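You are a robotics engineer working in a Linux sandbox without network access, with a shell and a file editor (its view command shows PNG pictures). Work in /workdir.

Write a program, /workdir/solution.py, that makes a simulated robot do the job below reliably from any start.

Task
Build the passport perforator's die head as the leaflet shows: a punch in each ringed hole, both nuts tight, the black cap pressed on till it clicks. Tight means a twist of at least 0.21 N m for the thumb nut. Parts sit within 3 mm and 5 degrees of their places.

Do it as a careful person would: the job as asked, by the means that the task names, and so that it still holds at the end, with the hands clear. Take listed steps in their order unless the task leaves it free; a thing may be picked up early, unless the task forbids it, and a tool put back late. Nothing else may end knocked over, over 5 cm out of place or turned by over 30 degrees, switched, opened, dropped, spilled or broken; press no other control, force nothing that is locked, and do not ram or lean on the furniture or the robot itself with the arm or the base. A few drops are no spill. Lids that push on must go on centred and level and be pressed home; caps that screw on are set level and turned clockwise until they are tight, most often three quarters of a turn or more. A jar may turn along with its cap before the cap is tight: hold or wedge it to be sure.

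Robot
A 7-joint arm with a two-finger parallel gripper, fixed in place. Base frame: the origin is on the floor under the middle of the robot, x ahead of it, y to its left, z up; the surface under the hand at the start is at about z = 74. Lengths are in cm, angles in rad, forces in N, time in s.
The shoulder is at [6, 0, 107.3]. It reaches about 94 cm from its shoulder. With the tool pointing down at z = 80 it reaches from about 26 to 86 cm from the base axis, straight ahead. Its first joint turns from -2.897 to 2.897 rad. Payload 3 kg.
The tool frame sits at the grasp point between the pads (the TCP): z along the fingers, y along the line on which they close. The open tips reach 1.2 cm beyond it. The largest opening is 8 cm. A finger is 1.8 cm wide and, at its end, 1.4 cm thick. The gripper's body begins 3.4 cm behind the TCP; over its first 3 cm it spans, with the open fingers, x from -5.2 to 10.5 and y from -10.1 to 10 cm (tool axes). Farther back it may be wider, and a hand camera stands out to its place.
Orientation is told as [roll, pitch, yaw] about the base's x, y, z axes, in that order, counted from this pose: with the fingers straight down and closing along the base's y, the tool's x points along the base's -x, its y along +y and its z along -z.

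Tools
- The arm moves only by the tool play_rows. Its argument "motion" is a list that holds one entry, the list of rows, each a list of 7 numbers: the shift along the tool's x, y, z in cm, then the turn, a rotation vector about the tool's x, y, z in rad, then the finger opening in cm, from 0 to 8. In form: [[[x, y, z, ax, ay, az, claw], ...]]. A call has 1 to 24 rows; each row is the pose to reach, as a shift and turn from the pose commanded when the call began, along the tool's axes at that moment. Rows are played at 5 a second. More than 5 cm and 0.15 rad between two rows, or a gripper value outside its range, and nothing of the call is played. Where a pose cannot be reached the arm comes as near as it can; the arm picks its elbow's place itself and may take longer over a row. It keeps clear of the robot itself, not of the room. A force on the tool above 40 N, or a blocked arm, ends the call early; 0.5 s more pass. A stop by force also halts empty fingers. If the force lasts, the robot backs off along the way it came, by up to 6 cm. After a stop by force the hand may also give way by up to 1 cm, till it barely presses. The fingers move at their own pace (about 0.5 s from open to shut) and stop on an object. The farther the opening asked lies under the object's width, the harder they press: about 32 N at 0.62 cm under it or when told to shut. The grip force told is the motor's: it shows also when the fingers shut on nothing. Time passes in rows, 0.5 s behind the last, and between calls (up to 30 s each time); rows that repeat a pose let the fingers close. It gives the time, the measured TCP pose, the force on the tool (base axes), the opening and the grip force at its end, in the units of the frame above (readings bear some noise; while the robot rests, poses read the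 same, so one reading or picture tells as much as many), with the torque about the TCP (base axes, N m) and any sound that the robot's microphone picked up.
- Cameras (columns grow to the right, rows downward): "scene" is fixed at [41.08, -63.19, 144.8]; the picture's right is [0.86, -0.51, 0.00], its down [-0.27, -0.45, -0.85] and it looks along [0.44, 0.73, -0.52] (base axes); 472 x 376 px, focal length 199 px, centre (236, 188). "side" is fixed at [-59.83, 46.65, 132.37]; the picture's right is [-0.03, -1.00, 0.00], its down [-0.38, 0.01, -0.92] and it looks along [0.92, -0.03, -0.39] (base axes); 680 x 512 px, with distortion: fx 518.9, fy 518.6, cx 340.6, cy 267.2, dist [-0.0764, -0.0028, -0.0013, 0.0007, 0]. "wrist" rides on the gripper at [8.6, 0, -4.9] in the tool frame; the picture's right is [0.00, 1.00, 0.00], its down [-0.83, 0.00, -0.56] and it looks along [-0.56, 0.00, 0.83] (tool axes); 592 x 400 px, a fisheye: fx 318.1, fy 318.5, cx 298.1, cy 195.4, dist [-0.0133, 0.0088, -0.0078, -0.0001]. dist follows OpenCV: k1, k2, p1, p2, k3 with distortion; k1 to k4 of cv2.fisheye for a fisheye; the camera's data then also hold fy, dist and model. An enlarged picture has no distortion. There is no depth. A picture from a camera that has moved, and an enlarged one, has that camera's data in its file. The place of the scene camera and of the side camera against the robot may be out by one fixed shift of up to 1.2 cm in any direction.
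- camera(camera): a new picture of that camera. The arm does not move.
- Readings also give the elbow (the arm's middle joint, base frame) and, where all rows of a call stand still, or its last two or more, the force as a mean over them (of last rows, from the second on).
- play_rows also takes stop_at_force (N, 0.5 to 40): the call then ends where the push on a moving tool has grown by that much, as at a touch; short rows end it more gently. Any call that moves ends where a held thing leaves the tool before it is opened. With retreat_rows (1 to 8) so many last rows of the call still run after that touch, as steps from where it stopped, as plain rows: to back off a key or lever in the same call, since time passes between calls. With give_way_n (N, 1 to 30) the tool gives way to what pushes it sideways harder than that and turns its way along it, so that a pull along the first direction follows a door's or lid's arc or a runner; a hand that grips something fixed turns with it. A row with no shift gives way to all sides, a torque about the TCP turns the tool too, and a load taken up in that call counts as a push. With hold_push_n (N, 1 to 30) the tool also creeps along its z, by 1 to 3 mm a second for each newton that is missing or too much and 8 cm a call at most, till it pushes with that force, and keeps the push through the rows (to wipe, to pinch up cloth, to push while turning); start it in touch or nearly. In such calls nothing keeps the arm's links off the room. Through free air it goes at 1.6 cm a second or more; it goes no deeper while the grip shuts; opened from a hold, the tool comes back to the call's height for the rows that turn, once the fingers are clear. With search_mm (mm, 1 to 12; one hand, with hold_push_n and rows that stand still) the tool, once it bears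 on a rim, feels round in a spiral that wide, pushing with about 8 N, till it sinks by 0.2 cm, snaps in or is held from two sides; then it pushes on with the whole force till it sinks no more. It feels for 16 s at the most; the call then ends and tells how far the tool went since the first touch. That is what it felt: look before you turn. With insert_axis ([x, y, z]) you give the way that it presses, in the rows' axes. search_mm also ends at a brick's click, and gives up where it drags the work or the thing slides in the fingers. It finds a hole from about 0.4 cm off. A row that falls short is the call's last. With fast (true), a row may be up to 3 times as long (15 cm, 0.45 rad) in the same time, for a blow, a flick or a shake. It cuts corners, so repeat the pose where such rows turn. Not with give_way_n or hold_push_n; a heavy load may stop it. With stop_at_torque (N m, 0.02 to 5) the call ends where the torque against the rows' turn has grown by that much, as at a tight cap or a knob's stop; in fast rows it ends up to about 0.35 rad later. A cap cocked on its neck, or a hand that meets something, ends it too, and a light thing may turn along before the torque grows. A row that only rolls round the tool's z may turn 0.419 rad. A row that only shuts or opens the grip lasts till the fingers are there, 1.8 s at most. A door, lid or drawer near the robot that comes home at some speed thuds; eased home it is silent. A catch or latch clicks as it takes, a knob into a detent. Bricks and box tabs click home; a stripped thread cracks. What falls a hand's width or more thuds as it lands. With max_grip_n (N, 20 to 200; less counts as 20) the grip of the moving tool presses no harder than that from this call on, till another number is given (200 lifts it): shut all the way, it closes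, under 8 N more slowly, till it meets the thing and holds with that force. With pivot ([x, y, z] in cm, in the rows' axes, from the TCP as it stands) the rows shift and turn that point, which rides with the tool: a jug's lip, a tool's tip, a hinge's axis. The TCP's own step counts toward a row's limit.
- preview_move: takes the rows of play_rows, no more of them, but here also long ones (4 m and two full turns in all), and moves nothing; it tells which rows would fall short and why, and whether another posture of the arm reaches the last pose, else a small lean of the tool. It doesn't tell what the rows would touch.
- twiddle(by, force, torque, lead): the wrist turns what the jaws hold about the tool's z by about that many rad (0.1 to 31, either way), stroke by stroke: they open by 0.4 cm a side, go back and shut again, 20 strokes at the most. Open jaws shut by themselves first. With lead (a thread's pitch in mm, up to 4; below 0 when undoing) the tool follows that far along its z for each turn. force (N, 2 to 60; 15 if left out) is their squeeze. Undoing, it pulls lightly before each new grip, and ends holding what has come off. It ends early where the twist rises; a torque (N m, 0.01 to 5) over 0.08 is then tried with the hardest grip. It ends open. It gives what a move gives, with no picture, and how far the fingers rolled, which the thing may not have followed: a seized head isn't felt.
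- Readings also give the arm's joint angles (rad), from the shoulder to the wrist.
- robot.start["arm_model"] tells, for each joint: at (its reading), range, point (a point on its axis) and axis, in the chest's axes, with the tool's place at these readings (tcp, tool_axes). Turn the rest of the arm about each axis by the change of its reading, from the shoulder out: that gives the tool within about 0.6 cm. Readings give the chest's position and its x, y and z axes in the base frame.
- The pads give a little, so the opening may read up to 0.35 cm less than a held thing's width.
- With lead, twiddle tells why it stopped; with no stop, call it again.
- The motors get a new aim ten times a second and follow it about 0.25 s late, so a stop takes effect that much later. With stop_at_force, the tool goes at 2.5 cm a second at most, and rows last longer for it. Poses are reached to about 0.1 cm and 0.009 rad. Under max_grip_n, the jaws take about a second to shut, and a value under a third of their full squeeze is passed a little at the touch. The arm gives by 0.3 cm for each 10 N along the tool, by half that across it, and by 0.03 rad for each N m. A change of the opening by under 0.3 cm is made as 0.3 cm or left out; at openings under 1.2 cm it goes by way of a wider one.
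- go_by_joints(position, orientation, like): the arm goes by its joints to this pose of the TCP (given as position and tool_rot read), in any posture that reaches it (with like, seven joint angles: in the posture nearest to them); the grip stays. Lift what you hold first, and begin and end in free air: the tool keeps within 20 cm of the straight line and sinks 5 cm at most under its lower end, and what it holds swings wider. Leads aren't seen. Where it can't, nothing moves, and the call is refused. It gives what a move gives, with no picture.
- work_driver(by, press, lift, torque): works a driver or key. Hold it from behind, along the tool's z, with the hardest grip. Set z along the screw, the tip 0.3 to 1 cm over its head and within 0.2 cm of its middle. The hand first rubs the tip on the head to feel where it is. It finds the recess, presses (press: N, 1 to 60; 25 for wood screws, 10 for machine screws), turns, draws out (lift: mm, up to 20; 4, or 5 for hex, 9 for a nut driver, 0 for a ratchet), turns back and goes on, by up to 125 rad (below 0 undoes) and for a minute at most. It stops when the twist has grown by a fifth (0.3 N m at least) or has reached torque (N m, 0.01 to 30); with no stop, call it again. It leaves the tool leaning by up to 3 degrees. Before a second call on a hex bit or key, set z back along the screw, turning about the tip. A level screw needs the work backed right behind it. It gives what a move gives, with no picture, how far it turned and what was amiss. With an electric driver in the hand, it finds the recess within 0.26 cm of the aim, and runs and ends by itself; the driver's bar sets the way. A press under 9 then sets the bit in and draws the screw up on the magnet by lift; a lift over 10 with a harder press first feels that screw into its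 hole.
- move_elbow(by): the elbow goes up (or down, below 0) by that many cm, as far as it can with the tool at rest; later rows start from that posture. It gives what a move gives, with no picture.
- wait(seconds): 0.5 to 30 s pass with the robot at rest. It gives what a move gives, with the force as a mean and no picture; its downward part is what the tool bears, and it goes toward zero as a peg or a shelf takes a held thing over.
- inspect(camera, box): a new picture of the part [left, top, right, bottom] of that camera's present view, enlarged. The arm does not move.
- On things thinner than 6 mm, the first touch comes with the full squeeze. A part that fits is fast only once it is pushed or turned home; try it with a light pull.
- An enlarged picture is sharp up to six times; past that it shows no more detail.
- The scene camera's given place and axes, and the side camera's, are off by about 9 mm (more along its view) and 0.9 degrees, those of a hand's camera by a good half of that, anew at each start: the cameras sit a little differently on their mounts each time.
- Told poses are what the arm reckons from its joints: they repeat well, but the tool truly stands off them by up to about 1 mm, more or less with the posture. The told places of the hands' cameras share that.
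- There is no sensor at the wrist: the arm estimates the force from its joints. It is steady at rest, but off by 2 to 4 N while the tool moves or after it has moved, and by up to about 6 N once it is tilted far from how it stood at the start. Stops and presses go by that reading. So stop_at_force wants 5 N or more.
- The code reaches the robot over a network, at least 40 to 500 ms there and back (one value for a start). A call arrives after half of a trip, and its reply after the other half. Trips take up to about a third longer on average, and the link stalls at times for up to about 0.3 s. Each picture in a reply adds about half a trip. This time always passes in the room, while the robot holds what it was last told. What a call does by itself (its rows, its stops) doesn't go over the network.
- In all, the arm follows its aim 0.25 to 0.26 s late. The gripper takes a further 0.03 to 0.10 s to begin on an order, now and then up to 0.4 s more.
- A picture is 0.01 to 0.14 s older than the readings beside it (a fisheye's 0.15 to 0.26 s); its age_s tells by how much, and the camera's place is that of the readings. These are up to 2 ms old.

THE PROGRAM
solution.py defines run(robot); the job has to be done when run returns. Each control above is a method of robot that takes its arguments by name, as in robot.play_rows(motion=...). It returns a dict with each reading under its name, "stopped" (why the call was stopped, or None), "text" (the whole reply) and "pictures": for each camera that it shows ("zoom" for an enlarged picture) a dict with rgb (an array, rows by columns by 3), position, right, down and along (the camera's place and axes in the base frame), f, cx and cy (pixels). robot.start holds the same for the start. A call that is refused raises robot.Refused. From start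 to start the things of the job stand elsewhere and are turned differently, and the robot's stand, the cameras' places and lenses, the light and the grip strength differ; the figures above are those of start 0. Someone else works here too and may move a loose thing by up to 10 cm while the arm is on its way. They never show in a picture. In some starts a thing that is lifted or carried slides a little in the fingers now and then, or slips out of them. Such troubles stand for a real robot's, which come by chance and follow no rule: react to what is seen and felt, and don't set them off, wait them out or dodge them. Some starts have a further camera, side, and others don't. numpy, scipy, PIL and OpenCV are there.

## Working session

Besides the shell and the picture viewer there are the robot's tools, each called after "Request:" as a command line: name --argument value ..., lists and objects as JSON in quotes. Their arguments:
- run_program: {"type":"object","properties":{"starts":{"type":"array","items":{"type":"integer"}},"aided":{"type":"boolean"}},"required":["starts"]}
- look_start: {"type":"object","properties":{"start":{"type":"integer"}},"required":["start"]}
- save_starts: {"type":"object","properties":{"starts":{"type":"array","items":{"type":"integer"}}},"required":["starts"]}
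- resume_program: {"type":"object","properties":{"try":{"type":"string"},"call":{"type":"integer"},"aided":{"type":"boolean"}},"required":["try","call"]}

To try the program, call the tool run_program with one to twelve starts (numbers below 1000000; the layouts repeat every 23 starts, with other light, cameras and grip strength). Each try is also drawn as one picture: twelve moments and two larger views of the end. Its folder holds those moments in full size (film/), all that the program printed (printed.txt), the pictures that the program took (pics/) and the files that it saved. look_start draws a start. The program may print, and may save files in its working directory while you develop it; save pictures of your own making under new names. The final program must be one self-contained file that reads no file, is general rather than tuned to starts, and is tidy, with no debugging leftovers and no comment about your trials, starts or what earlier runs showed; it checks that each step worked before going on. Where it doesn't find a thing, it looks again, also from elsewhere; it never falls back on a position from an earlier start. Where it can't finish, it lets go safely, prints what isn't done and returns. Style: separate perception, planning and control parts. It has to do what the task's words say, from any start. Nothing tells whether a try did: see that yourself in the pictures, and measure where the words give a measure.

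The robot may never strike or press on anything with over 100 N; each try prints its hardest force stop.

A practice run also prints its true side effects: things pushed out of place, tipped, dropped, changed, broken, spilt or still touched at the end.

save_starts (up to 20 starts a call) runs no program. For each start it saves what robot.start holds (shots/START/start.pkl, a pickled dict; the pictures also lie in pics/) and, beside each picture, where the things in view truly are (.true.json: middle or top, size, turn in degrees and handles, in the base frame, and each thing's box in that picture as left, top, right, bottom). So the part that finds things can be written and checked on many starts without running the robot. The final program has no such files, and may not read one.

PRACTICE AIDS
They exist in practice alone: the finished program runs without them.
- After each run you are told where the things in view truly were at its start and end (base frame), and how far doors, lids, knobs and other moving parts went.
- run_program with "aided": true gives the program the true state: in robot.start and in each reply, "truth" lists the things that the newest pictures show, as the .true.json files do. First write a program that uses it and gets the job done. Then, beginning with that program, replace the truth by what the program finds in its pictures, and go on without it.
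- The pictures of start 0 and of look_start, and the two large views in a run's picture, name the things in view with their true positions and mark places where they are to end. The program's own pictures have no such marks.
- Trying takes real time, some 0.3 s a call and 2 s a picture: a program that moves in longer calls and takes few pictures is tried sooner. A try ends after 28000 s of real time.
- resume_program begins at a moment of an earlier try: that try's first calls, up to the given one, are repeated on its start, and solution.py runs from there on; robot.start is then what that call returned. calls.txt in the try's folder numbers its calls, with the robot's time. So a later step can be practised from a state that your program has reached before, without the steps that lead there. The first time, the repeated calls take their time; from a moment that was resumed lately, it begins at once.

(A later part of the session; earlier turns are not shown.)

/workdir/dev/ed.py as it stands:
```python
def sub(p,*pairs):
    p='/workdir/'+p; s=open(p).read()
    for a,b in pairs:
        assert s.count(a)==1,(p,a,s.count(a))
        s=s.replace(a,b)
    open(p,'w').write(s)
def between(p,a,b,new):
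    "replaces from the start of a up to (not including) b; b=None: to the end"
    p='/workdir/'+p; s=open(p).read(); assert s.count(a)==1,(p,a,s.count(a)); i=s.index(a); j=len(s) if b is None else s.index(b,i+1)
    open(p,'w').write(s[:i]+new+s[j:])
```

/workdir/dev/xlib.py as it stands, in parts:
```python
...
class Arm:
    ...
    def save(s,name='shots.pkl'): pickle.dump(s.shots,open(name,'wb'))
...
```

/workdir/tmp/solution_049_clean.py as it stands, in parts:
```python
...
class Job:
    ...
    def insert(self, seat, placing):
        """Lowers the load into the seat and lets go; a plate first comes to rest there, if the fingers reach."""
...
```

View /workdir/tmp/a.png

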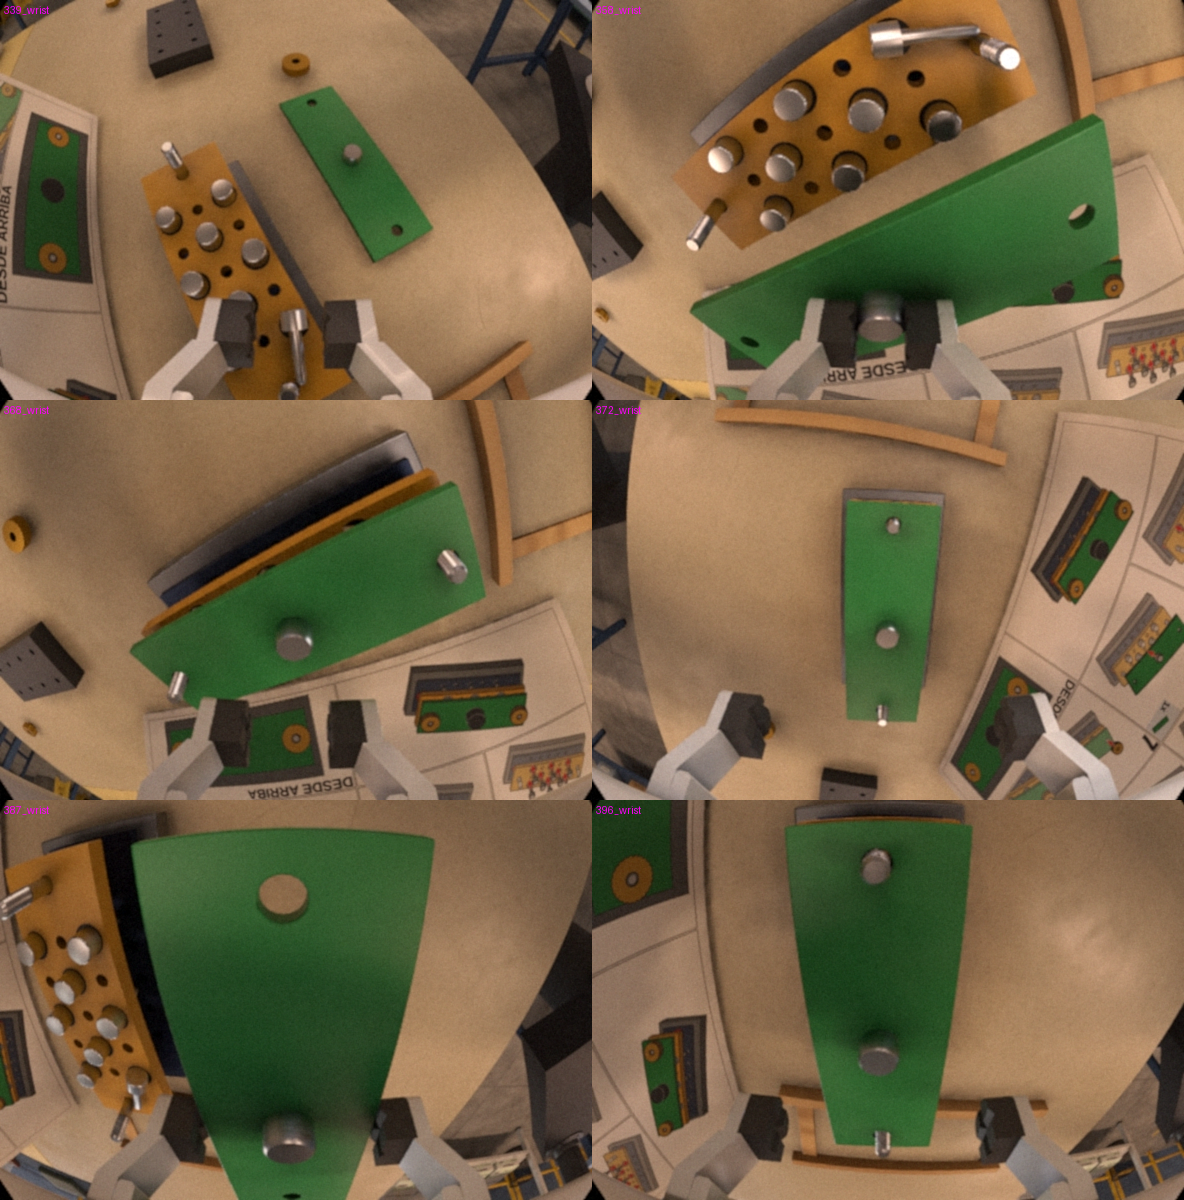

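```bash
cd /workdir
python - <<'E'
from PIL import Image, ImageDraw
import glob,os
d='runs/049_start112/pics/'
print(' '.join(sorted(os.path.basename(p)[:-4] for p in glob.glob(d+'*.png'))[-62:-44]))
names=['314_wrist','315_wrist','316_zoom','324_wrist','325_zoom','339_wrist','342_wrist','344_wrist','346_wrist','348_wrist']
names=[n for n in names if os.path.exists(d+n+'.png')][-8:]
im=Image.new('RGB',(3*480,3*324))
for i,n in enumerate(names):
    p=Image.open(d+n+'.png').convert('RGB'); p.thumbnail((480,324))
    ImageDraw.Draw(p).text((4,4),n,fill=(255,0,255))
    im.paste(p,((i%3)*480,(i//3)*324))
im.save('tmp/a.png')
E
sed -n 296,332p runs/049_start112/calls.txt | awk '{printf "%s:%s:%s ", $1,$2,substr($4,1,4)}'
```

```text
255_wrist 262_wrist 263_zoom 273_wrist 275_wrist 283_wrist 284_zoom 293_wrist 296_wrist 297_zoom 303_wrist 315_wrist 316_zoom 324_wrist 325_zoom 339_wrist 342_wrist 344_wrist
296:624.5:play 297:625.9:play 298:626.3:came 299:627.6:play 300:633.2:play 301:633.5:came 302:637.8:play 303:638.1:came 304:642.2:play 305:642.5:came 306:646.6:play 307:646.9:came 308:654.2:play 309:654.5:came 310:656.8:play 311:660.8:play 312:662.0:play 313:664.6:play 314:665.9:play 315:669.2:play 316:669.5:came 317:671.8:play 318:673.0:play 319:674.2:play 320:675.4:play 321:676.6:play 322:680.5:play 323:685.5:play 324:687.5:play 325:689.0:play 326:689.2:came 327:690.8:play 328:694.6:play 329:694.9:came 330:699.0:play 331:699.4:came 332:703.5:play 
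```

View /workdir/tmp/a.png

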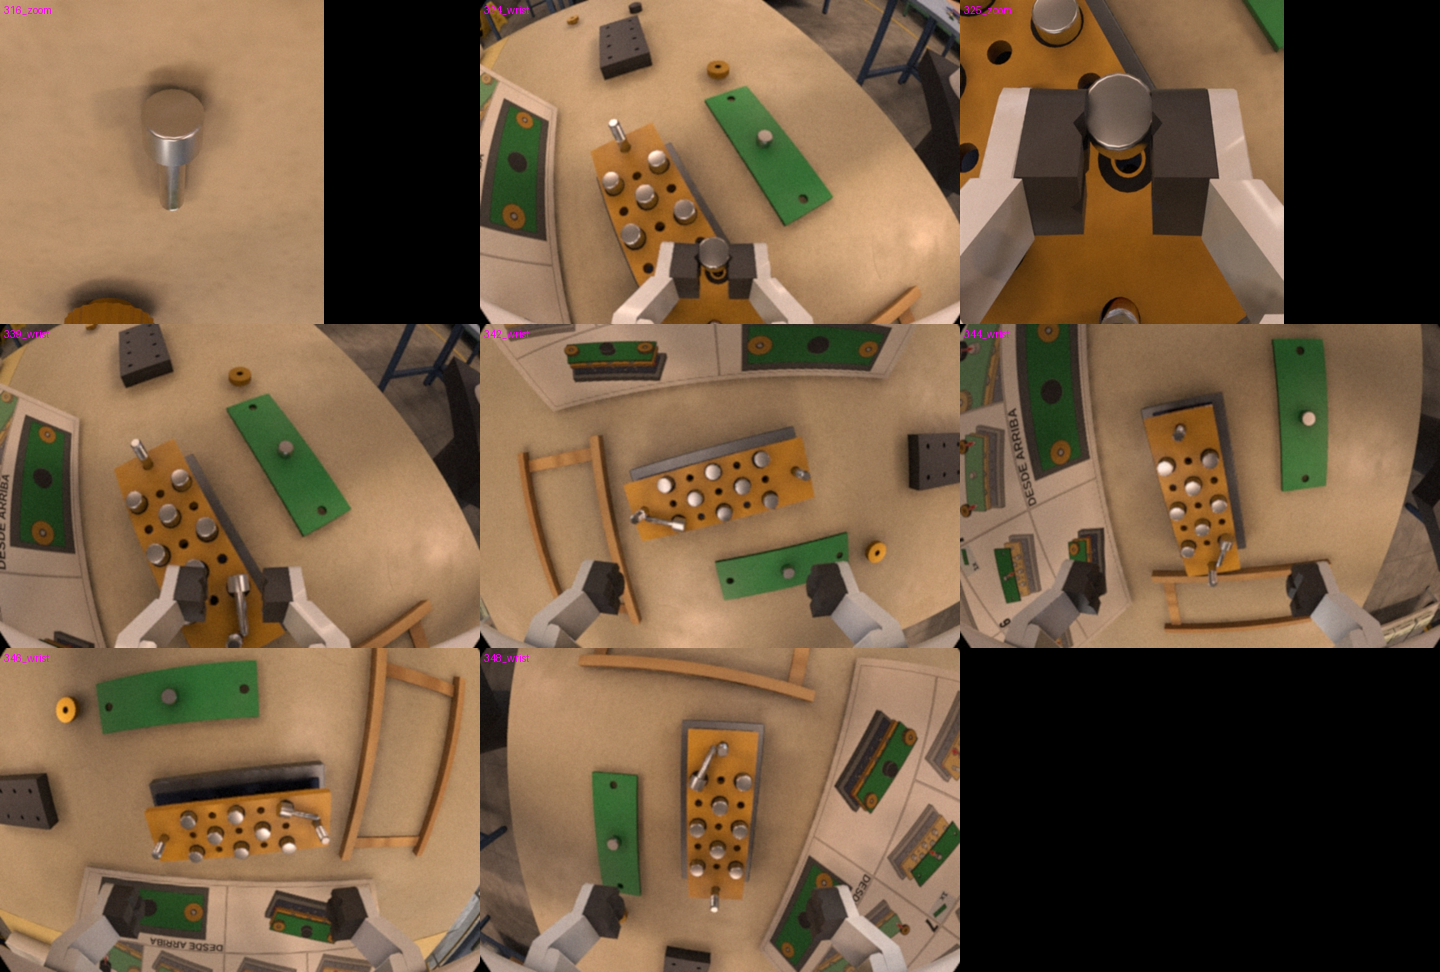

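```bash
cd /workdir; cat src/45_scene.py
```

```text
def find_leaflet(spots, views):
    """The leaflet, from the spots of its print, which lie in one leaning plane; or None."""
    spots = spots[(spots[:, 2] > TABLE + 2) & (spots[:, 2] < TABLE + 27) & (np.hypot(*spots[:, :2].T) < 135)]
    setback = (spots[:, 2] - TABLE) * np.tan(LEAFLET_LEAN)
    on_face, facing = np.zeros(len(spots), bool), 0.0
    for yaw in np.arange(0, 2 * np.pi, 0.01):
        depths = spots @ turn(yaw * UP)[:, 1] - setback
        close = abs(depths[:, None] - depths[::3]) < 0.5
        if close.size and close.sum(0).max() > on_face.sum():
            on_face, facing = close[:, close.sum(0).argmax()], yaw
    if on_face.sum() < 15:
        return None
    axes = turn(facing * UP)
    along, depths, _ = (spots[on_face] @ axes).T
    origin = axes @ (np.mean(np.percentile(along, (2, 98))), np.median(depths - setback[on_face]), TABLE)
    rough = Pose(origin, axes @ turn((-LEAFLET_LEAN, 0, 0)))
    return Thing(LEAFLET, Matcher(LEAFLET, views, axes=axes).fit(rough, (2.0, 0.3, 0, 0, 0, 0.015))[0])


RESTING_TILTS = {SPRING: [np.pi / 2], PUNCH: [np.pi / 2 - 0.12, np.pi],
                 NUT: [np.pi / 2, np.pi], CAP: [np.pi / 2, np.pi]}
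PROPPED = np.array([0.25, 0.25, 0.25, 0.16, 0.16, 0.1])
TUMBLED = np.array([0.9, 0.9, 0.9, 0.1, 0.1, 0.1])
LEAST_RATING, HINT_RATING = 0.27, 0.09


def resting(shape, tilt, yaw, lean=0.0):
    """A shape's pose, tipped about its x and y, with its middle over the origin and its lowest point level with it."""
    axes = turn(yaw * UP) @ turn((tilt, lean, 0))
    x, y, _ = axes[:, 2] * shape.height / 2
    return Pose((-x, -y, -(shape.cloud @ axes[2]).min()), axes)


def upright_postures(shape):
    """The ways a shape may stand about, each with the edges that then show from above."""
    heights = (0, 0.8, 1.4) if shape in PLATES else (0,)
    yaws = [0] if shape.round else np.arange(0, np.pi, np.pi / 45)
    return [(Pose.level(0, 0, z, yaw), shape.top) for yaw in yaws for z in heights]


def fallen_postures(shape):
    """Groups of like ways in which a shape may lie or stick in its floor, each with the edges that show from above."""
    groups = [[resting(shape, tilt, yaw) for yaw in yaws] for tilt in RESTING_TILTS.get(shape, [])
              for yaws in (np.arange(24).reshape(8, 3) * np.pi / 12 if tilt < 2 else [[0]])]
    groups += [[Pose(-SHANK * UP)]] * (shape is PUNCH)
    return [[(pose, [shape.outline(pose.inverse()(100 * UP))]) for pose in group] for group in groups]


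def tumbled(shape, views, low, high):
    """Rough poses of a plate that may lie anyhow: rolled round the line along which its colour shows from all sides."""
    spots = np.random.default_rng(0).uniform((*low, TABLE), (*high, TABLE + POST_TOP + 1), (1000, 500, 3))
    maps = [np.dstack([shape.paint(view.rgb * view.mount.balance), np.ones(view.rgb.shape[:2])]).astype(np.float32)
            * view.uncovered()[..., None] for view in views]
    found, seen = sum(sample(image, view.pixels(spots)) for image, view in zip(maps, views)).transpose(2, 0, 1)
    suit = found / (seen + 1)
    body = spots[suit > max(0.3, 0.7 * suit.max())]
    if len(body) < 10:
        return []
    body = body[np.linalg.norm(body - np.median(body, axis=0), axis=1) < 12]
    along = np.linalg.eigh(np.cov(body.T))[1][:, -1]
    middle = body.mean(0) + along * np.percentile((body - body.mean(0)) @ along, (3, 97)).mean()
    across = unit(np.cross(UP, along))
    frame = Pose(middle, np.c_[along, across, np.cross(along, across)])
    return [frame @ Pose(R=turn((roll, 0, 0))) @ Pose((0, -np.sign(roll) * aside, -0.3))
            for roll in np.linspace(-1.65, 1.65, 12) for aside in (0, 2.5)]


def usual_doubt(shape, pose):
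    """How a thing of this shape may be off a rough pose in which it rests."""
    if shape in PLATES:
        return np.array([0.4, 0.4, 0.5, 0.12, 0.12, 0.05])
    if not shape.round:
        return np.array([0.3, 0.3, 0, 0, 0, 0.03])
    flat = min(abs(pose.tilt - tilt) for tilt in [0, *RESTING_TILTS[shape]]) < 1e-3
    return np.array([0.15, 0.15, 0, 0, 0, 0.1 * (abs(pose.R[2, 2]) < 0.98)]) if flat else PROPPED / 2


def fallen_fits(matcher, rough):
    """Poses near a rough one that the views bear out, each with its support; the part may lie propped up."""
    doubt = usual_doubt(matcher.shape, rough)
    pose, support = matcher.fit(rough, doubt)
    fits = [(pose, support), matcher.best([matcher.refine(rough, doubt)])]
    if support > 0.12:
        propped, gain = matcher.fit(pose, PROPPED if matcher.shape.round else 1.8 * doubt)
        fits.append((propped, gain - 0.06))
    return fits


def shifted_fits(matcher, pose, doubt):
    """Further fits of a plate: its long edges also suit a pose that is off lengthwise, its holes one a row off."""
    lengthwise = Matcher(matcher.shape, matcher.views, matcher.others, pose.R)
    roughs = [lengthwise.search(pose, (3.0, 0, 0, 0, 0, 0))]
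    if matcher.shape is not BACKING_PLATE:
        roughs += [pose @ Pose((*hole, 0)) for hole in HOLES if 0 < np.hypot(*hole) < 3]
    return [matcher.fit(rough, doubt) for rough in roughs]


def odds(pose):
    """The weight of a fallen part's pose; one that shows only a punch's head suits too many pictures."""
    return 0.75 if pose.p[2] < TABLE - 1 else 1.5


def sunk(thing):
    """Whether a thing would have to reach into the table, with more than the shank of an upright punch."""
    allowed = SHANK + 0.3 if thing.shape is PUNCH and thing.pose.tilt < 0.05 else 0.3 if thing.shape.round else 0.6
    return thing.cloud()[:, 2].min() < TABLE - allowed


def overlap(thing, other):
    """Whether two things would have to share their space."""
    points = other.pose.inverse()(thing.pose(thing.shape.core))
    inside = np.any([solid.distance(points) == 0 for solid in other.shape.solids], axis=0)
    return inside.mean() > 0.25 or np.linalg.norm(thing.middle - other.middle) < 0.9


class TableTop:
    """Where the table top is: what has its colour, and what that encloses."""

    def __init__(self, overview):
        off_hue = np.ptp(np.log((overview.colour + 8) / np.add(TABLE_COLOUR, 8)), axis=-1)
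        like = (off_hue < 0.16) & (overview.colour[..., 0] > 150)
        like = cv2.morphologyEx(like.astype(np.uint8), cv2.MORPH_OPEN, np.ones((21, 21), np.uint8))
        _, areas, sizes, _ = cv2.connectedComponentsWithStats(like)
        sizes = sizes[1:, cv2.CC_STAT_AREA]
        rows, columns = np.nonzero(np.isin(areas, 1 + np.flatnonzero(sizes > 0.08 * sizes.max())))
        hull = ConvexHull(overview.origin + np.c_[columns, rows] * overview.CELL)
        spread = np.vstack([hull.points[hull.vertices], hull.points[::47]])
        self.cloud = np.c_[spread, np.full(len(spread), TABLE)]
        self.outline, self.low, self.high = hull.equations, hull.min_bound - 4, hull.max_bound + 4

    def inset(self, points):
        """How far the outermost of the points is inside the table's edge."""
        return -(points[..., :2] @ self.outline[:, :2].T + self.outline[:, 2]).max()


class Scene:
    """The things on the table as last seen; the stack is the shoe and the parts seated on it."""

    SEARCH_ORDER = (SHOE, BLOCK, HOLDER, BACKING_PLATE, DIE_PLATE, SPRING, CAP, REST, NUT, PUNCH)

    def __init__(self):
        self.things, self.seated, self.held, self.hints, self.table = [], [], [], {}, None

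    def all(self, shape):
        return [thing for thing in self.things if thing.shape is shape]

    def loose(self, shape):
        return [thing for thing in self.all(shape) if thing not in self.seated]

    def others(self, *things):
        return [thing for thing in self.things if thing not in things]

    def lacking(self, shape):
        return shape.count - sum(thing.shape is shape for thing in self.things + self.held)

    def missing(self):
        return [shape for shape in self.SEARCH_ORDER if self.lacking(shape)]

    def parts_missing(self):
        return [shape for shape in self.missing() if shape not in (BLOCK, REST)]

    def forget(self, thing):
        self.things, self.seated = self.others(thing), [part for part in self.seated if part is not thing]

    def take(self, thing):
        self.forget(thing)
        self.held = [thing]

    def put(self, thing):
        self.things, self.held = self.things + [thing], []

    def survey(self, views, low, high):
        """Calibrates the camera on views of the whole table and finds the things in them."""
        mount, self.things = views[0].mount, []
        spots = calibrate(mount, views)
        mount.balance = mount.balance * TABLE_COLOUR / Overview(views[::3], low, high).table_colour()
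        self.table = TableTop(Overview(views, low, high))
        low, high = self.table.low, self.table.high
        self.find(views, Overview(views, low, high), (SHOE, BLOCK, SPRING, CAP))
        if self.things:
            adjust(mount, views, self.things, np.array([0.3, 0.3, 0.3, 0.005, 0.005, 0.005]))
        self.things += filter(None, [find_leaflet(spots, views)])
        self.find(views, Overview(views, low, high, self.all(LEAFLET)), self.missing())
        self.find_anyhow(views, low, high)

    def accept(self, shape, rated):
        """Adds missing things in the best possible of the rated poses; a doubtful one becomes a hint."""
        for pose, rating in sorted(rated, key=lambda pair: -pair[1]):
            thing = Thing(shape, pose)
            if rating <= HINT_RATING or not self.lacking(shape):
                return
            if sunk(thing) or any(overlap(thing, other) for other in self.things):
                continue
            if rating < LEAST_RATING:
                self.hints[shape] = thing.middle
                return
            self.things = self.things + [thing]

    def find(self, views, overview, shapes):
        """Adds the missing things of these shapes that stand upright on the table."""
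        for shape in shapes:
            self.accept(shape, self.standing(shape, views, overview))

    def find_anyhow(self, views, low, high):
        """Adds the missing things, however they stand or lie."""
        self.hints = {}
        overview = self.missing() and Overview(views, low, high, self.all(LEAFLET))
        for shape in self.missing() if self.all(SHOE) else ():
            fallen = self.fallen(shape, views, low, high) if shape in self.parts_missing() else []
            self.accept(shape, self.standing(shape, views, overview) + fallen)

    def standing(self, shape, views, overview):
        """Rated poses of a shape upright on the table."""
        matcher = Matcher(shape, views, self.things)
        roughs = overview.candidates(shape, upright_postures(shape), self.lacking(shape) + 4, self.things, self.table)
        fits = [matcher.fit(rough, usual_doubt(shape, rough)) for rough in roughs]
        return [(pose, support * ramp(matcher.paint(pose), -0.25, 0.6)) for pose, support in fits]

    def fallen(self, shape, views, low, high):
        """Rated poses of a part however it lies, from what the known things leave unaccounted for."""
        rests = [view.without(self.things, self.table) for view in views]
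        matcher, novel = Matcher(shape, views, self.things), Matcher(shape, rests, self.things)
        roughs = [pose for overview in [Overview(rests, low, high), *(self.perches(rests) if shape.round else ())]
                  for postures in [upright_postures(shape), *fallen_postures(shape)]
                  for pose in overview.candidates(shape, postures, self.lacking(shape) + 2, self.things, self.table)]
        roughs = sorted(((novel.paint(pose), pose) for pose in roughs + self.niches(shape)), key=lambda pair: -pair[0])
        likely = [pose for paint, pose in roughs[:6 + 6 * self.lacking(shape)] if paint > 0.1]
        fits = [fit for pose in likely for fit in fallen_fits(matcher, pose)]
        if shape in PLATES and all(support < 0.55 for _, support in fits):
            fits += [matcher.fit(rough, TUMBLED) for rough in tumbled(shape, rests, low, high)]
        return [(pose, support * odds(pose) * ramp(novel.paint(pose), 0.15, 0.6)) for pose, support in fits]

    def perches(self, views):
        """Overviews of the faces in sight on which a part may have landed."""
        tops = [thing for thing in self.things
                if not thing.shape.round and thing.shape is not LEAFLET and self.in_sight(thing, views, 0.2)]
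        floors = [(thing, thing.pose(UP * thing.shape.solids[0].high[2])[2]) for thing in tops]
        floors += [(thing, floor + 1.0) for thing, floor in floors if thing.shape is HOLDER and thing in self.seated]
        return [Overview(views, thing.cloud().min(0)[:2] - 4, thing.cloud().max(0)[:2] + 4, floor=floor)
                for thing, floor in floors]

    def niches(self, shape):
        """The poses of a part that has fallen onto a post or into a hole of the stack."""
        return [seat.pose(base) for seat in NICHES for base in self.stack()
                if seat.shape is shape and base.shape is seat.base]

    def revise(self, views, centre, radius):
        """Checks the things round a place against new views, and looks there for those that are missing."""
        middle = np.clip(centre[:2], self.table.low, self.table.high)
        low, high = np.maximum(middle - radius - 14, self.table.low), np.minimum(middle + radius + 14, self.table.high)
        if np.linalg.norm((self.stack()[0].pose.p - centre)[:2]) < radius + 5 and not self.track_stack(views):
            self.find_stack(views, low, high)
        self.check_top(views)
        for thing in self.near(centre, radius):
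            if self.in_sight(thing, views) and not self.track(thing, views, usual_doubt(thing.shape, thing.pose) / 2):
                self.forget(thing)
        self.find_anyhow(views, low, high)

    def find_stack(self, views, low, high):
        """Looks for a stack that was moved, by its uppermost plate."""
        top = [thing for thing in self.stack() if not thing.shape.round][-1]
        others = self.others(*self.stack())
        overview = Overview(views, low, high, self.all(LEAFLET), top.pose.p[2])
        below = top.pose.inverse() @ self.stack()[0].pose
        roughs = [Pose((*pose.p[:2], top.pose.p[2]), pose.R) @ Pose.level(0, 0, 0, yaw) @ below for yaw in (0, np.pi)
                  for pose in overview.candidates(top.shape, upright_postures(top.shape), 4, others, self.table)]
        matcher = Matcher(Group(self.stack()), views, others)
        fits = [matcher.fit(rough, usual_doubt(SHOE, rough)) for rough in roughs]
        pose, rating = max(fits, key=lambda fit: fit[1], default=(None, 0))
        if rating > LEAST_RATING:
            self.move_stack(self.stack()[0], pose)

    def near(self, centre, radius):
        """The things round a place that stand by themselves."""
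        return [thing for thing in self.others(*self.stack()) if thing.shape is not LEAFLET
                and np.linalg.norm((thing.middle - centre)[:2]) < radius + thing.shape.radius / 2]

    def in_sight(self, thing, views, share=0.55):
        return any(s.share > share for s in Matcher(thing.shape, views, self.others(thing)).sightings(thing.pose))

    def still_there(self, thing, views):
        """Whether the views show a thing near its place, which is left as it is."""
        matcher = Matcher(thing.shape, views, self.others(thing))
        return matcher.fit(thing.pose, usual_doubt(thing.shape, thing.pose) / 2)[1] > 0.15

    def locate(self, thing, views, doubt):
        """Where the views show a thing; None if they don't show it near its place."""
        matcher = Matcher(thing.shape, views, self.others(thing))
        pose, rating = matcher.fit(thing.pose, doubt)
        if thing.shape in PLATES and 0.2 < rating < 0.65:
            rivals = [(rival, support - 0.1) for rival, support in shifted_fits(matcher, pose, doubt)]
            pose, rating = max([(pose, rating), *rivals], key=lambda fit: fit[1])
        if thing.shape is PUNCH and abs(pose.R[2, 2]) < 0.7:
            rating *= 1 + ramp(matcher.paint(pose), 0.3, 0.6)  # Its outline mirrors what it lies on, and is faint.
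        return pose if rating > LEAST_RATING else None

    def track(self, thing, views, doubt):
        """Sets a thing to where the views show it; False if they don't."""
        pose = self.locate(thing, views, doubt)
        thing.pose = pose or thing.pose
        return pose is not None

    def stack(self):
        return self.all(SHOE) + self.seated

    def top(self):
        """The uppermost parts of the stack."""
        return [part for part in self.seated if part.shape is self.seated[-1].shape]

    def occupant(self, seat):
        """The part in a seat, or None; one that has fallen into it counts as seated from now on."""
        part = next((thing for thing in self.things if any(seat.holds(thing, base) for base in self.stack())), None)
        if part and part not in self.seated:
            self.seated.append(part)
        return part

    def check_top(self, views):
        """Forgets those of the stack's uppermost parts that the views show to be gone; False if there are any."""
        def gone(part):
            if part.shape is not PUNCH:
                return self.in_sight(part, views, 0.25) and not self.still_there(part, views)
            others = self.others(part)
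            _, empty = Matcher(EMPTY_HOLE, views, others).fit(part.pose.raised(SHANK), (0.04, 0.04, 0, 0, 0, 0))
            _, filled = Matcher(PUNCH, views, others).fit(part.pose, (0.04, 0.04, 0.03, 0, 0, 0))
            return empty > max(filled, 0.1) + 0.14

        lost = list(filter(gone, self.top()))
        for part in lost:
            self.forget(part)
        return not lost

    def move_stack(self, base, pose):
        """Sets one part of the stack to a pose and takes the rest along."""
        shift = pose @ base.pose.inverse()
        for thing in self.stack():
            thing.pose = (shift @ thing.pose).squared()

    def track_stack(self, views, base=None):
        """Sets the stack to where the views show it, and then more closely by one of its parts."""
        shoe = self.stack()[0]
        level = Pose.level(*shoe.pose.p[:2], TABLE, shoe.pose.yaw)
        matcher = Matcher(Group(self.stack()), views, self.others(*self.stack()))
        pose, rating = matcher.fit(level, (0.2, 0.2, 0.07, 0.002, 0.002, 0.015))
        if rating < LEAST_RATING:
            return False
        self.move_stack(shoe, pose)
        if base:
            matcher = Matcher(base.shape, views, self.others(base))
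            self.move_stack(base, matcher.refine(base.pose, (0.04, 0.04, 0.03, 0.001, 0.001, 0.003), (0.08, 0.04)))
        return True
```

```bash
cd /workdir; cat src/35_fit.py src/30_views.py
```

```text
def edge_field(rgb):
    """For each pixel, how clearly an edge runs there: the doubled angle's cosine and sine."""
    smooth = cv2.GaussianBlur(rgb.astype(np.float32), (0, 0), 0.7)
    dx, dy = (cv2.Sobel(smooth, -1, *order, scale=1 / 8) for order in ((1, 0), (0, 1)))
    total = np.ones((1, 3), np.float32)
    xx, yy, xy = (cv2.transform(product, total) for product in (dx * dx, dy * dy, dx * dy))
    level = 2 * cv2.GaussianBlur(xx + yy, (0, 0), 2.0) + 12.0
    return cv2.merge([(xx - yy) / level, 2 * xy / level])


def sample(image, pixels, method=cv2.INTER_LINEAR):
    """The image's values at a table of pixels."""
    return cv2.remap(image, pixels.astype(np.float32), None, method)


class Sighting:
    """A thing's edges as one view would show them, less what the hand and other things hide."""

    def __init__(self, view, shape, pose, others):
        self.view, self.shape, self.pose = view, shape, pose
        self.others = [other for other in others if other.pose.distance(pose) < other.shape.radius + shape.radius + 12]
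        eye = view.camera.p
        points, ways = shape.outline(pose.inverse()(eye))
        world = pose(points)
        seen = self.shows(world)
        self.share = seen.mean()
        self.points = points[seen]
        self.pixels = view.pixels(world[seen])
        self.along = unit(view.pixels(pose(self.points + 0.01 * ways[seen])) - self.pixels)
        self.across = np.c_[-self.along[:, 1], self.along[:, 0]]
        self.scale = view.lens.focal[0] / np.linalg.norm(pose(UP * shape.height / 2) - eye)

    def shows(self, points):
        hidden = [other.hides(points, self.view.camera.p) for other in self.others]
        return self.view.shows(points) & ~np.any(hidden, axis=0)

    def colours(self, points):
        """The picture's colours at those of the points that show."""
        columns, rows = np.rint(self.view.pixels(points[self.shows(points)])).astype(int).T
        return self.view.rgb[rows, columns] * self.view.mount.balance

    def agreement(self, shifts, turns, blur):
        """For each nudge of the pose, the summed edge response; edges are smeared by blur (cm)."""
        back = self.view.camera.inverse()
        arms = (self.points @ self.pose.R.T) @ (back.R @ turns).transpose(0, 2, 1)
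        pixels = self.view.lens.pixels(arms + back(self.pose.p + shifts)[:, None])
        low = np.clip(self.pixels.min(0) - 4 * blur * self.scale - 12, 0, None).astype(int)
        high = (self.pixels.max(0) + 4 * blur * self.scale + 12).astype(int)
        shrink = max(1, int(blur * self.scale / 1.5))
        crop = self.view.rgb[low[1]:high[1], low[0]:high[0]]
        crop = cv2.resize(crop, None, fx=1 / shrink, fy=1 / shrink, interpolation=cv2.INTER_AREA)
        smear = max(0.5, blur * self.scale / shrink)
        field = cv2.GaussianBlur(edge_field(crop), (0, 0), smear) * np.hypot(1, smear / 0.9)
        found = sample(field, (pixels - low + 0.5) / shrink - 0.5)
        x, y = self.across.T
        return np.minimum(found[..., 0] * (x * x - y * y) + found[..., 1] * (2 * x * y), 1).sum(1)

    def nearest_edges(self, reach):
        """For each point, whether the picture has an edge within reach (cm), and its pixel."""
        span = max(2.5, reach * self.scale)
        steps = np.arange(-np.ceil(span) - 3, np.ceil(span) + 3.1, 0.5)
        across = self.pixels[:, None] + steps[:, None] * self.across[:, None]
        profile = sum(sample(self.view.rgb, across + k * self.along[:, None], cv2.INTER_CUBIC).astype(np.float32)
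                      for k in (-1.5, -0.5, 0.5, 1.5)) / 4
        slope = np.linalg.norm(gaussian_filter1d(profile, 1.9, axis=1, order=1), axis=2) * 2
        before, here, after = slope[:, :-2], slope[:, 1:-1], slope[:, 2:]
        peaks = (here >= before) & (here > after) & (here > 2)
        merit = peaks * np.sqrt(here) * np.exp(-1.4 * (steps[1:-1] / span) ** 2)
        best = np.arange(len(merit)), merit.argmax(1)
        bend = np.minimum(before[best] - 2 * here[best] + after[best], -1e-6)
        offsets = steps[1:-1][best[1]] + 0.25 * (before[best] - after[best]) / bend
        return merit[best] > 0, self.pixels + offsets[:, None] * self.across

    def equations(self, reach):
        """A row for each edge found: how its miss grows with nudges of the thing and the mount, and the miss."""
        found, edges = self.nearest_edges(reach)
        camera = self.view.camera
        local = camera.inverse()(self.pose(self.points))
        moved = np.array([self.view.lens.pixels(local + 1e-3 * axis) for axis in np.eye(3)])
        pull = ((moved - self.pixels) * self.across).sum(2).T / 1e-3
        push = pull @ camera.R.T
        misses = ((self.pixels - edges) * self.across).sum(1)
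        rows = np.c_[push, np.cross(self.points @ self.pose.R.T, push), -pull, np.cross(pull, local), misses]
        return rows[found] / (0.3 + 0.25 * reach * self.scale)


def robust_step(slopes, misses, start):
    """The step that shrinks most misses and keeps start + step small."""
    step = np.zeros(len(start))
    for _ in range(4):
        weights = 0.25 / (1 + (misses + slopes @ step) ** 2)
        weighted = slopes.T * weights
        step = -np.linalg.solve(weighted @ slopes + np.eye(len(start)), weighted @ misses + start)
    return step


class Matcher:
    """Fits a shape to views.

    A doubt is six spreads: shifts and turns along the given axes, about a pivot that lies by
    the given offset from the thing's origin.
    """

    def __init__(self, shape, views, others=(), axes=np.eye(3), pivot=np.zeros(3)):
        self.shape, self.views, self.others = shape, views, others
        self.axes = np.kron(np.eye(2), axes)
        self.axes[:3, 3:] = np.cross(pivot, axes.T).T

    def sightings(self, pose):
        """The best few sightings of the shape in a pose."""
        middle, radius = pose(UP * self.shape.height / 2), self.shape.radius
        near = [view for view in self.views
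                if view.lens.covers(view.pixels(middle), -radius * view.lens.focal[0] / view.camera.distance(pose))]
        found = [Sighting(view, self.shape, pose, self.others) for view in near]
        found = sorted((s for s in found if len(s.points) > 7), key=lambda s: -s.scale * s.share)
        return found[:7]

    def evidence(self, pose):
        """How many outline points the views bear out, and how many they should show."""
        sightings = self.sightings(pose)
        found = sum(s.agreement(np.zeros((1, 3)), np.eye(3)[None], 0.03)[0] for s in sightings)
        return found, sum(len(s.points) for s in sightings) + 5

    def best(self, poses):
        """The pose that accounts for most edges, earlier ones first, and its support, from about 0 to 1."""
        found, expected = np.array([self.evidence(pose) for pose in poses]).T
        k = np.argmax(found - 0.3 * expected - 0.01 * expected.max() * np.arange(len(poses)))
        return poses[k], found[k] / expected[k]

    def paint(self, pose):
        """How much of the thing's body shows in its colour."""
        colours = np.vstack([np.zeros((0, 3))] + [s.colours(pose(self.shape.core)) for s in self.sightings(pose)])
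        return self.shape.paint(colours).sum() / (len(colours) + 5) if self.shape.paint else 1.0

    def search(self, pose, doubt, tries=400):
        """The best pose within a few doubts: rounds of ever closer random nudges."""
        random = np.random.default_rng(0)
        doubt = np.array(doubt, float)
        lever = max(self.shape.radius, self.shape.height / 2)
        size = max(doubt[:3].max(), lever * doubt[3:].max() / 2)
        best, share = np.zeros((1, 6)), 1.0
        while share * size > 0.05:
            centre = pose.nudged(self.axes @ best[0])
            sightings = self.sightings(centre)
            scattered = best[np.arange(tries) % len(best)] + random.normal(size=(tries, 6)) * doubt * share
            nudges = np.clip(np.vstack([best, scattered]), -3 * doubt, 3 * doubt)
            relative = (nudges - best[0]) @ self.axes.T
            turns = Rotation.from_rotvec(relative[:, 3:]).as_matrix()
            blur = 0.45 * share * size + 0.03
            score = sum((s.agreement(relative[:, :3], turns, blur) for s in sightings), np.zeros(len(nudges)))
            best = nudges[np.argsort(-score, kind="stable")[:12]]
            share *= 0.62
        return pose.nudged(self.axes @ best[0])

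    def equations(self, pose, reach):
        return np.vstack([np.zeros((0, 13))] + [s.equations(reach) for s in self.sightings(pose)])

    def refine(self, pose, doubt, reaches=(0.15, 0.08, 0.04), start=None):
        """The pose that lays the outline on the nearest edges; the doubt counts from the given pose."""
        basis = self.axes * np.array(doubt, float)
        nudge = np.zeros(6)
        if start is not None:
            nudge = np.linalg.pinv(basis) @ np.r_[start.p - pose.p, turn_vector(start.R @ pose.R.T)]
        for reach in reaches:
            rows = self.equations(pose.nudged(basis @ nudge), reach)
            nudge += robust_step(rows[:, :6] @ basis, rows[:, 12], nudge)
        return pose.nudged(basis @ nudge)

    def fit(self, pose, doubt, either_way=True):
        """The fitted pose and its support; the backing plate, or a standing punch, may be the other way up."""
        poses = [self.refine(pose, doubt, start=start) for start in (pose, self.search(pose, doubt))]
        if either_way and (self.shape is BACKING_PLATE or (self.shape is PUNCH and abs(pose.R[2, 2]) > 0.7)):
            poses += [turned_over(fitted, self.shape) for fitted in poses]
        return self.best(poses)
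# =====================================================================================
# Perception
# =====================================================================================


class Mount:
    """Where the wrist camera sits on the tool, and the factors that take out its colour cast."""

    def __init__(self, tool, picture):
        axes = np.array([picture["right"], picture["down"], picture["along"]]).T
        self.nominal = tool.inverse() @ Pose(picture["position"], Rotation.from_matrix(axes).as_matrix())
        self.pose = self.nominal
        self.lens = Lens(picture)
        self.balance = np.ones(3, np.float32)


class Lens:
    """Maps between a picture's pixels and directions in the camera's frame."""

    def __init__(self, picture):
        self.focal = np.array([picture["f"], picture.get("fy", picture["f"])])
        self.centre = np.array([picture["cx"], picture["cy"]])
        self.size = np.array(picture["rgb"].shape[1::-1])
        self.fisheye = np.array(picture["dist"]) if picture.get("model") == "fisheye" else None

    def pixels(self, points):
        side, depth = points[..., :2], points[..., 2:]
        if self.fisheye is None:
            return side / np.maximum(depth, 1e-3) * self.focal + self.centre
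        radius = np.hypot(side[..., :1], side[..., 1:]) + 1e-9
        angle = np.minimum(np.arctan2(radius, depth), 1.4)
        bent = angle * np.polyval([*self.fisheye[::-1], 1], angle * angle)
        return side * (bent / radius) * self.focal + self.centre

    def rays(self, pixels):
        flat = (pixels - self.centre) / self.focal
        if self.fisheye is not None:
            flat = cv2.fisheye.undistortPoints(flat[None], np.eye(3), self.fisheye)[0]
        return unit(np.c_[flat, np.ones(len(flat))])

    def covers(self, pixels, border=3):
        return ((pixels >= border) & (pixels < self.size - 1 - border)).all(-1)


class Outlook:
    """What the wrist camera can see from a pose of the hand, past the fingers and their load."""

    def __init__(self, tool, gap, mount, load=None):
        self.tool, self.gap, self.mount, self.lens = tool, gap, mount, mount.lens
        self.screens = finger_boxes(gap) + HAND_BOXES[:1]
        self.carried = [Thing(load.thing.shape, tool @ load.grip)] if load else []

    @property
    def camera(self):
        return self.tool @ self.mount.pose

    def pixels(self, points):
        return self.lens.pixels(self.camera.inverse()(points))

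    def shows(self, points):
        """Which points are in the picture and not behind the hand or its load."""
        local = self.tool.inverse()(points)
        hidden = [box.blocks(local, self.mount.pose.p - local, -0.03) for box in self.screens]
        hidden += [thing.hides(points, self.camera.p, 0.08) for thing in self.carried]
        return self.lens.covers(self.pixels(points)) & ~np.any(hidden, axis=0) & (points[:, 2] > TABLE - 0.6)


class View(Outlook):
    """An outlook with its picture."""

    def __init__(self, picture, *outlook):
        super().__init__(*outlook)
        self.rgb = np.ascontiguousarray(picture["rgb"])
        self.lens = Lens(picture)

    def but(self, **changes):
        """A copy with some of the attributes changed."""
        view = copy.copy(self)
        vars(view).update(changes)
        return view

    def cover(self, clouds):
        """A mask of the pixels that convex bodies cover, each given by points."""
        mask = np.zeros(self.rgb.shape[:2], np.uint8)
        for local in map(self.camera.inverse(), clouds):
            ahead = local[unit(local)[:, 2] > 0.3]
            if len(ahead):
                hull = cv2.convexHull((ahead[:, :2] / ahead[:, 2:]).astype(np.float32), returnPoints=False)
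                corners = unit(ahead[hull[:, 0]])
                rim = np.linspace(corners, np.roll(corners, -1, axis=0), 10, axis=1).reshape(-1, 3)
                cv2.fillPoly(mask, [np.rint(self.lens.pixels(rim)).astype(np.int32)], 1)
        return mask

    def uncovered(self, things=()):
        """A mask of the pixels that neither the hand nor the things cover."""
        fingers = [self.tool(box.grown(0.25).surface(0.5)) for box in finger_boxes(self.gap)]
        return 1 - self.cover(fingers + [thing.cloud() for thing in [*things, *self.carried]])

    def without(self, things, table):
        """A copy of the view in which all that the things, the table or the room account for has the table's colour."""
        colours = self.rgb * self.mount.balance
        known = np.maximum(TABLE_PAINT(colours), 1 - cv2.erode(self.cover([table.cloud]), np.ones((15, 15), np.uint8)))
        solids = [(thing, solid) for thing in things for solid in thing.shape.solids]
        for thing, solid in sorted(solids, key=lambda pair: pair[0].pose(pair[1].surface(2.0))[:, 2].max()):
            paint, margin = thing.shape.paint, 0.35 if thing.shape is LEAFLET else 0.2
            inside, near = (self.cover([thing.pose(solid.grown(grow).surface(1.0))]) > 0 for grow in (-0.15, margin))
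            known[inside] = 0
            suits = np.maximum(paint(colours[near] * 0.8), paint(colours[near] * 1.8)) if paint else 1
            known[near] = np.maximum(known[near], suits)
        blended = self.rgb + (TABLE_COLOUR - colours) / self.mount.balance * known[..., None]
        return self.but(rgb=np.clip(blended, 0, 255).astype(np.uint8))
```

```bash
cd /workdir; cat > dev/before_plate.py <<'E'
"before_plate.py prefix [starts]: the holder just before the backing plate covers it -> tmp/a.png"
import sys,glob,os,re,numpy as np
from PIL import Image, ImageDraw
runs=sorted(glob.glob('/workdir/runs/'+sys.argv[1]+'_start*'),key=lambda p:int(p.split('start')[1]))
if len(sys.argv)>2: runs=[r for r in runs if r.split('start')[1] in sys.argv[2].split(',')]
tiles=[]
for r in runs:
    best=None
    for p in sorted(glob.glob(r+'/pics/*_wrist.png'),key=lambda p:int(os.path.basename(p).split('_')[0]))[40:]:
        a=np.asarray(Image.open(p).convert('RGB')).astype(float)+5
        green=((a[...,1]>1.25*a[...,0])&(a[...,1]>1.25*a[...,2])&(a[...,1]>35))
        orange=((a[...,0]>1.2*a[...,1])&(a[...,0]>2.3*a[...,2])&(a[...,0]>80))
        if orange.mean()>0.035: best=(p,orange)
    p,o=best; ys,xs=np.nonzero(o); cx,cy=np.median(xs),np.median(ys)
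    x0=int(np.clip(cx-200,0,192)); im=Image.open(p).convert('RGB').crop((x0,0,x0+400,400))
    ImageDraw.Draw(im).text((4,4),os.path.basename(r)+' '+os.path.basename(p),fill=(255,0,255)); tiles.append(im)
n=4 if len(tiles)>9 else 3
out=Image.new('RGB',(400*n,400*((len(tiles)+n-1)//n)))
for i,t in enumerate(tiles): out.paste(t,((i%n)*400,(i//n)*400))
out.save('/workdir/tmp/a.png')
E
timeout 500 python dev/before_plate.py 049 105,106,107,108,109,110,111,113,114
```

```text
(no output)
```

View /workdir/tmp/a.png

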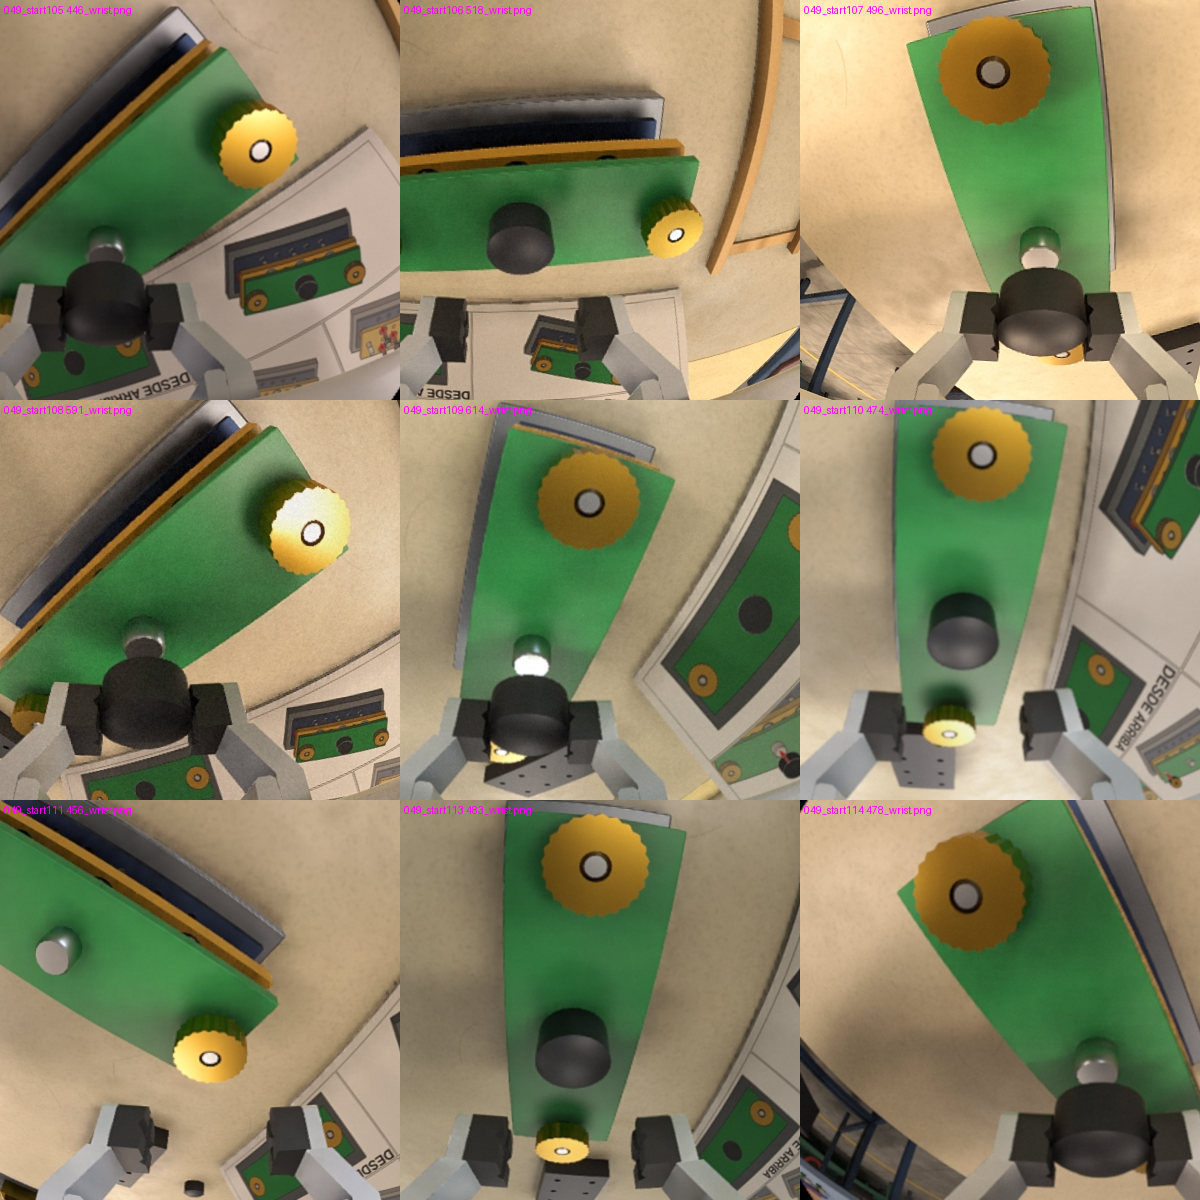

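```bash
cd /workdir; python - <<'E'
import sys; sys.path.insert(0,'dev')
from ed import sub
sub('dev/before_plate.py',("        if orange.mean()>0.035: best=(p,orange)\n",
"        if green.mean()>0.11 and orange.mean()>0.012 and green[250:340,255:345].mean()>0.08 and (best is None or 'all' in sys.argv): best=(p,orange); break\n"),
("    p,o=best;","    if best is None: print('none',r); continue\n    p,o=best;"))
E
timeout 500 python dev/before_plate.py 049 105,106,107,108,109,110,111,113,114
```

```text
(no output)
```

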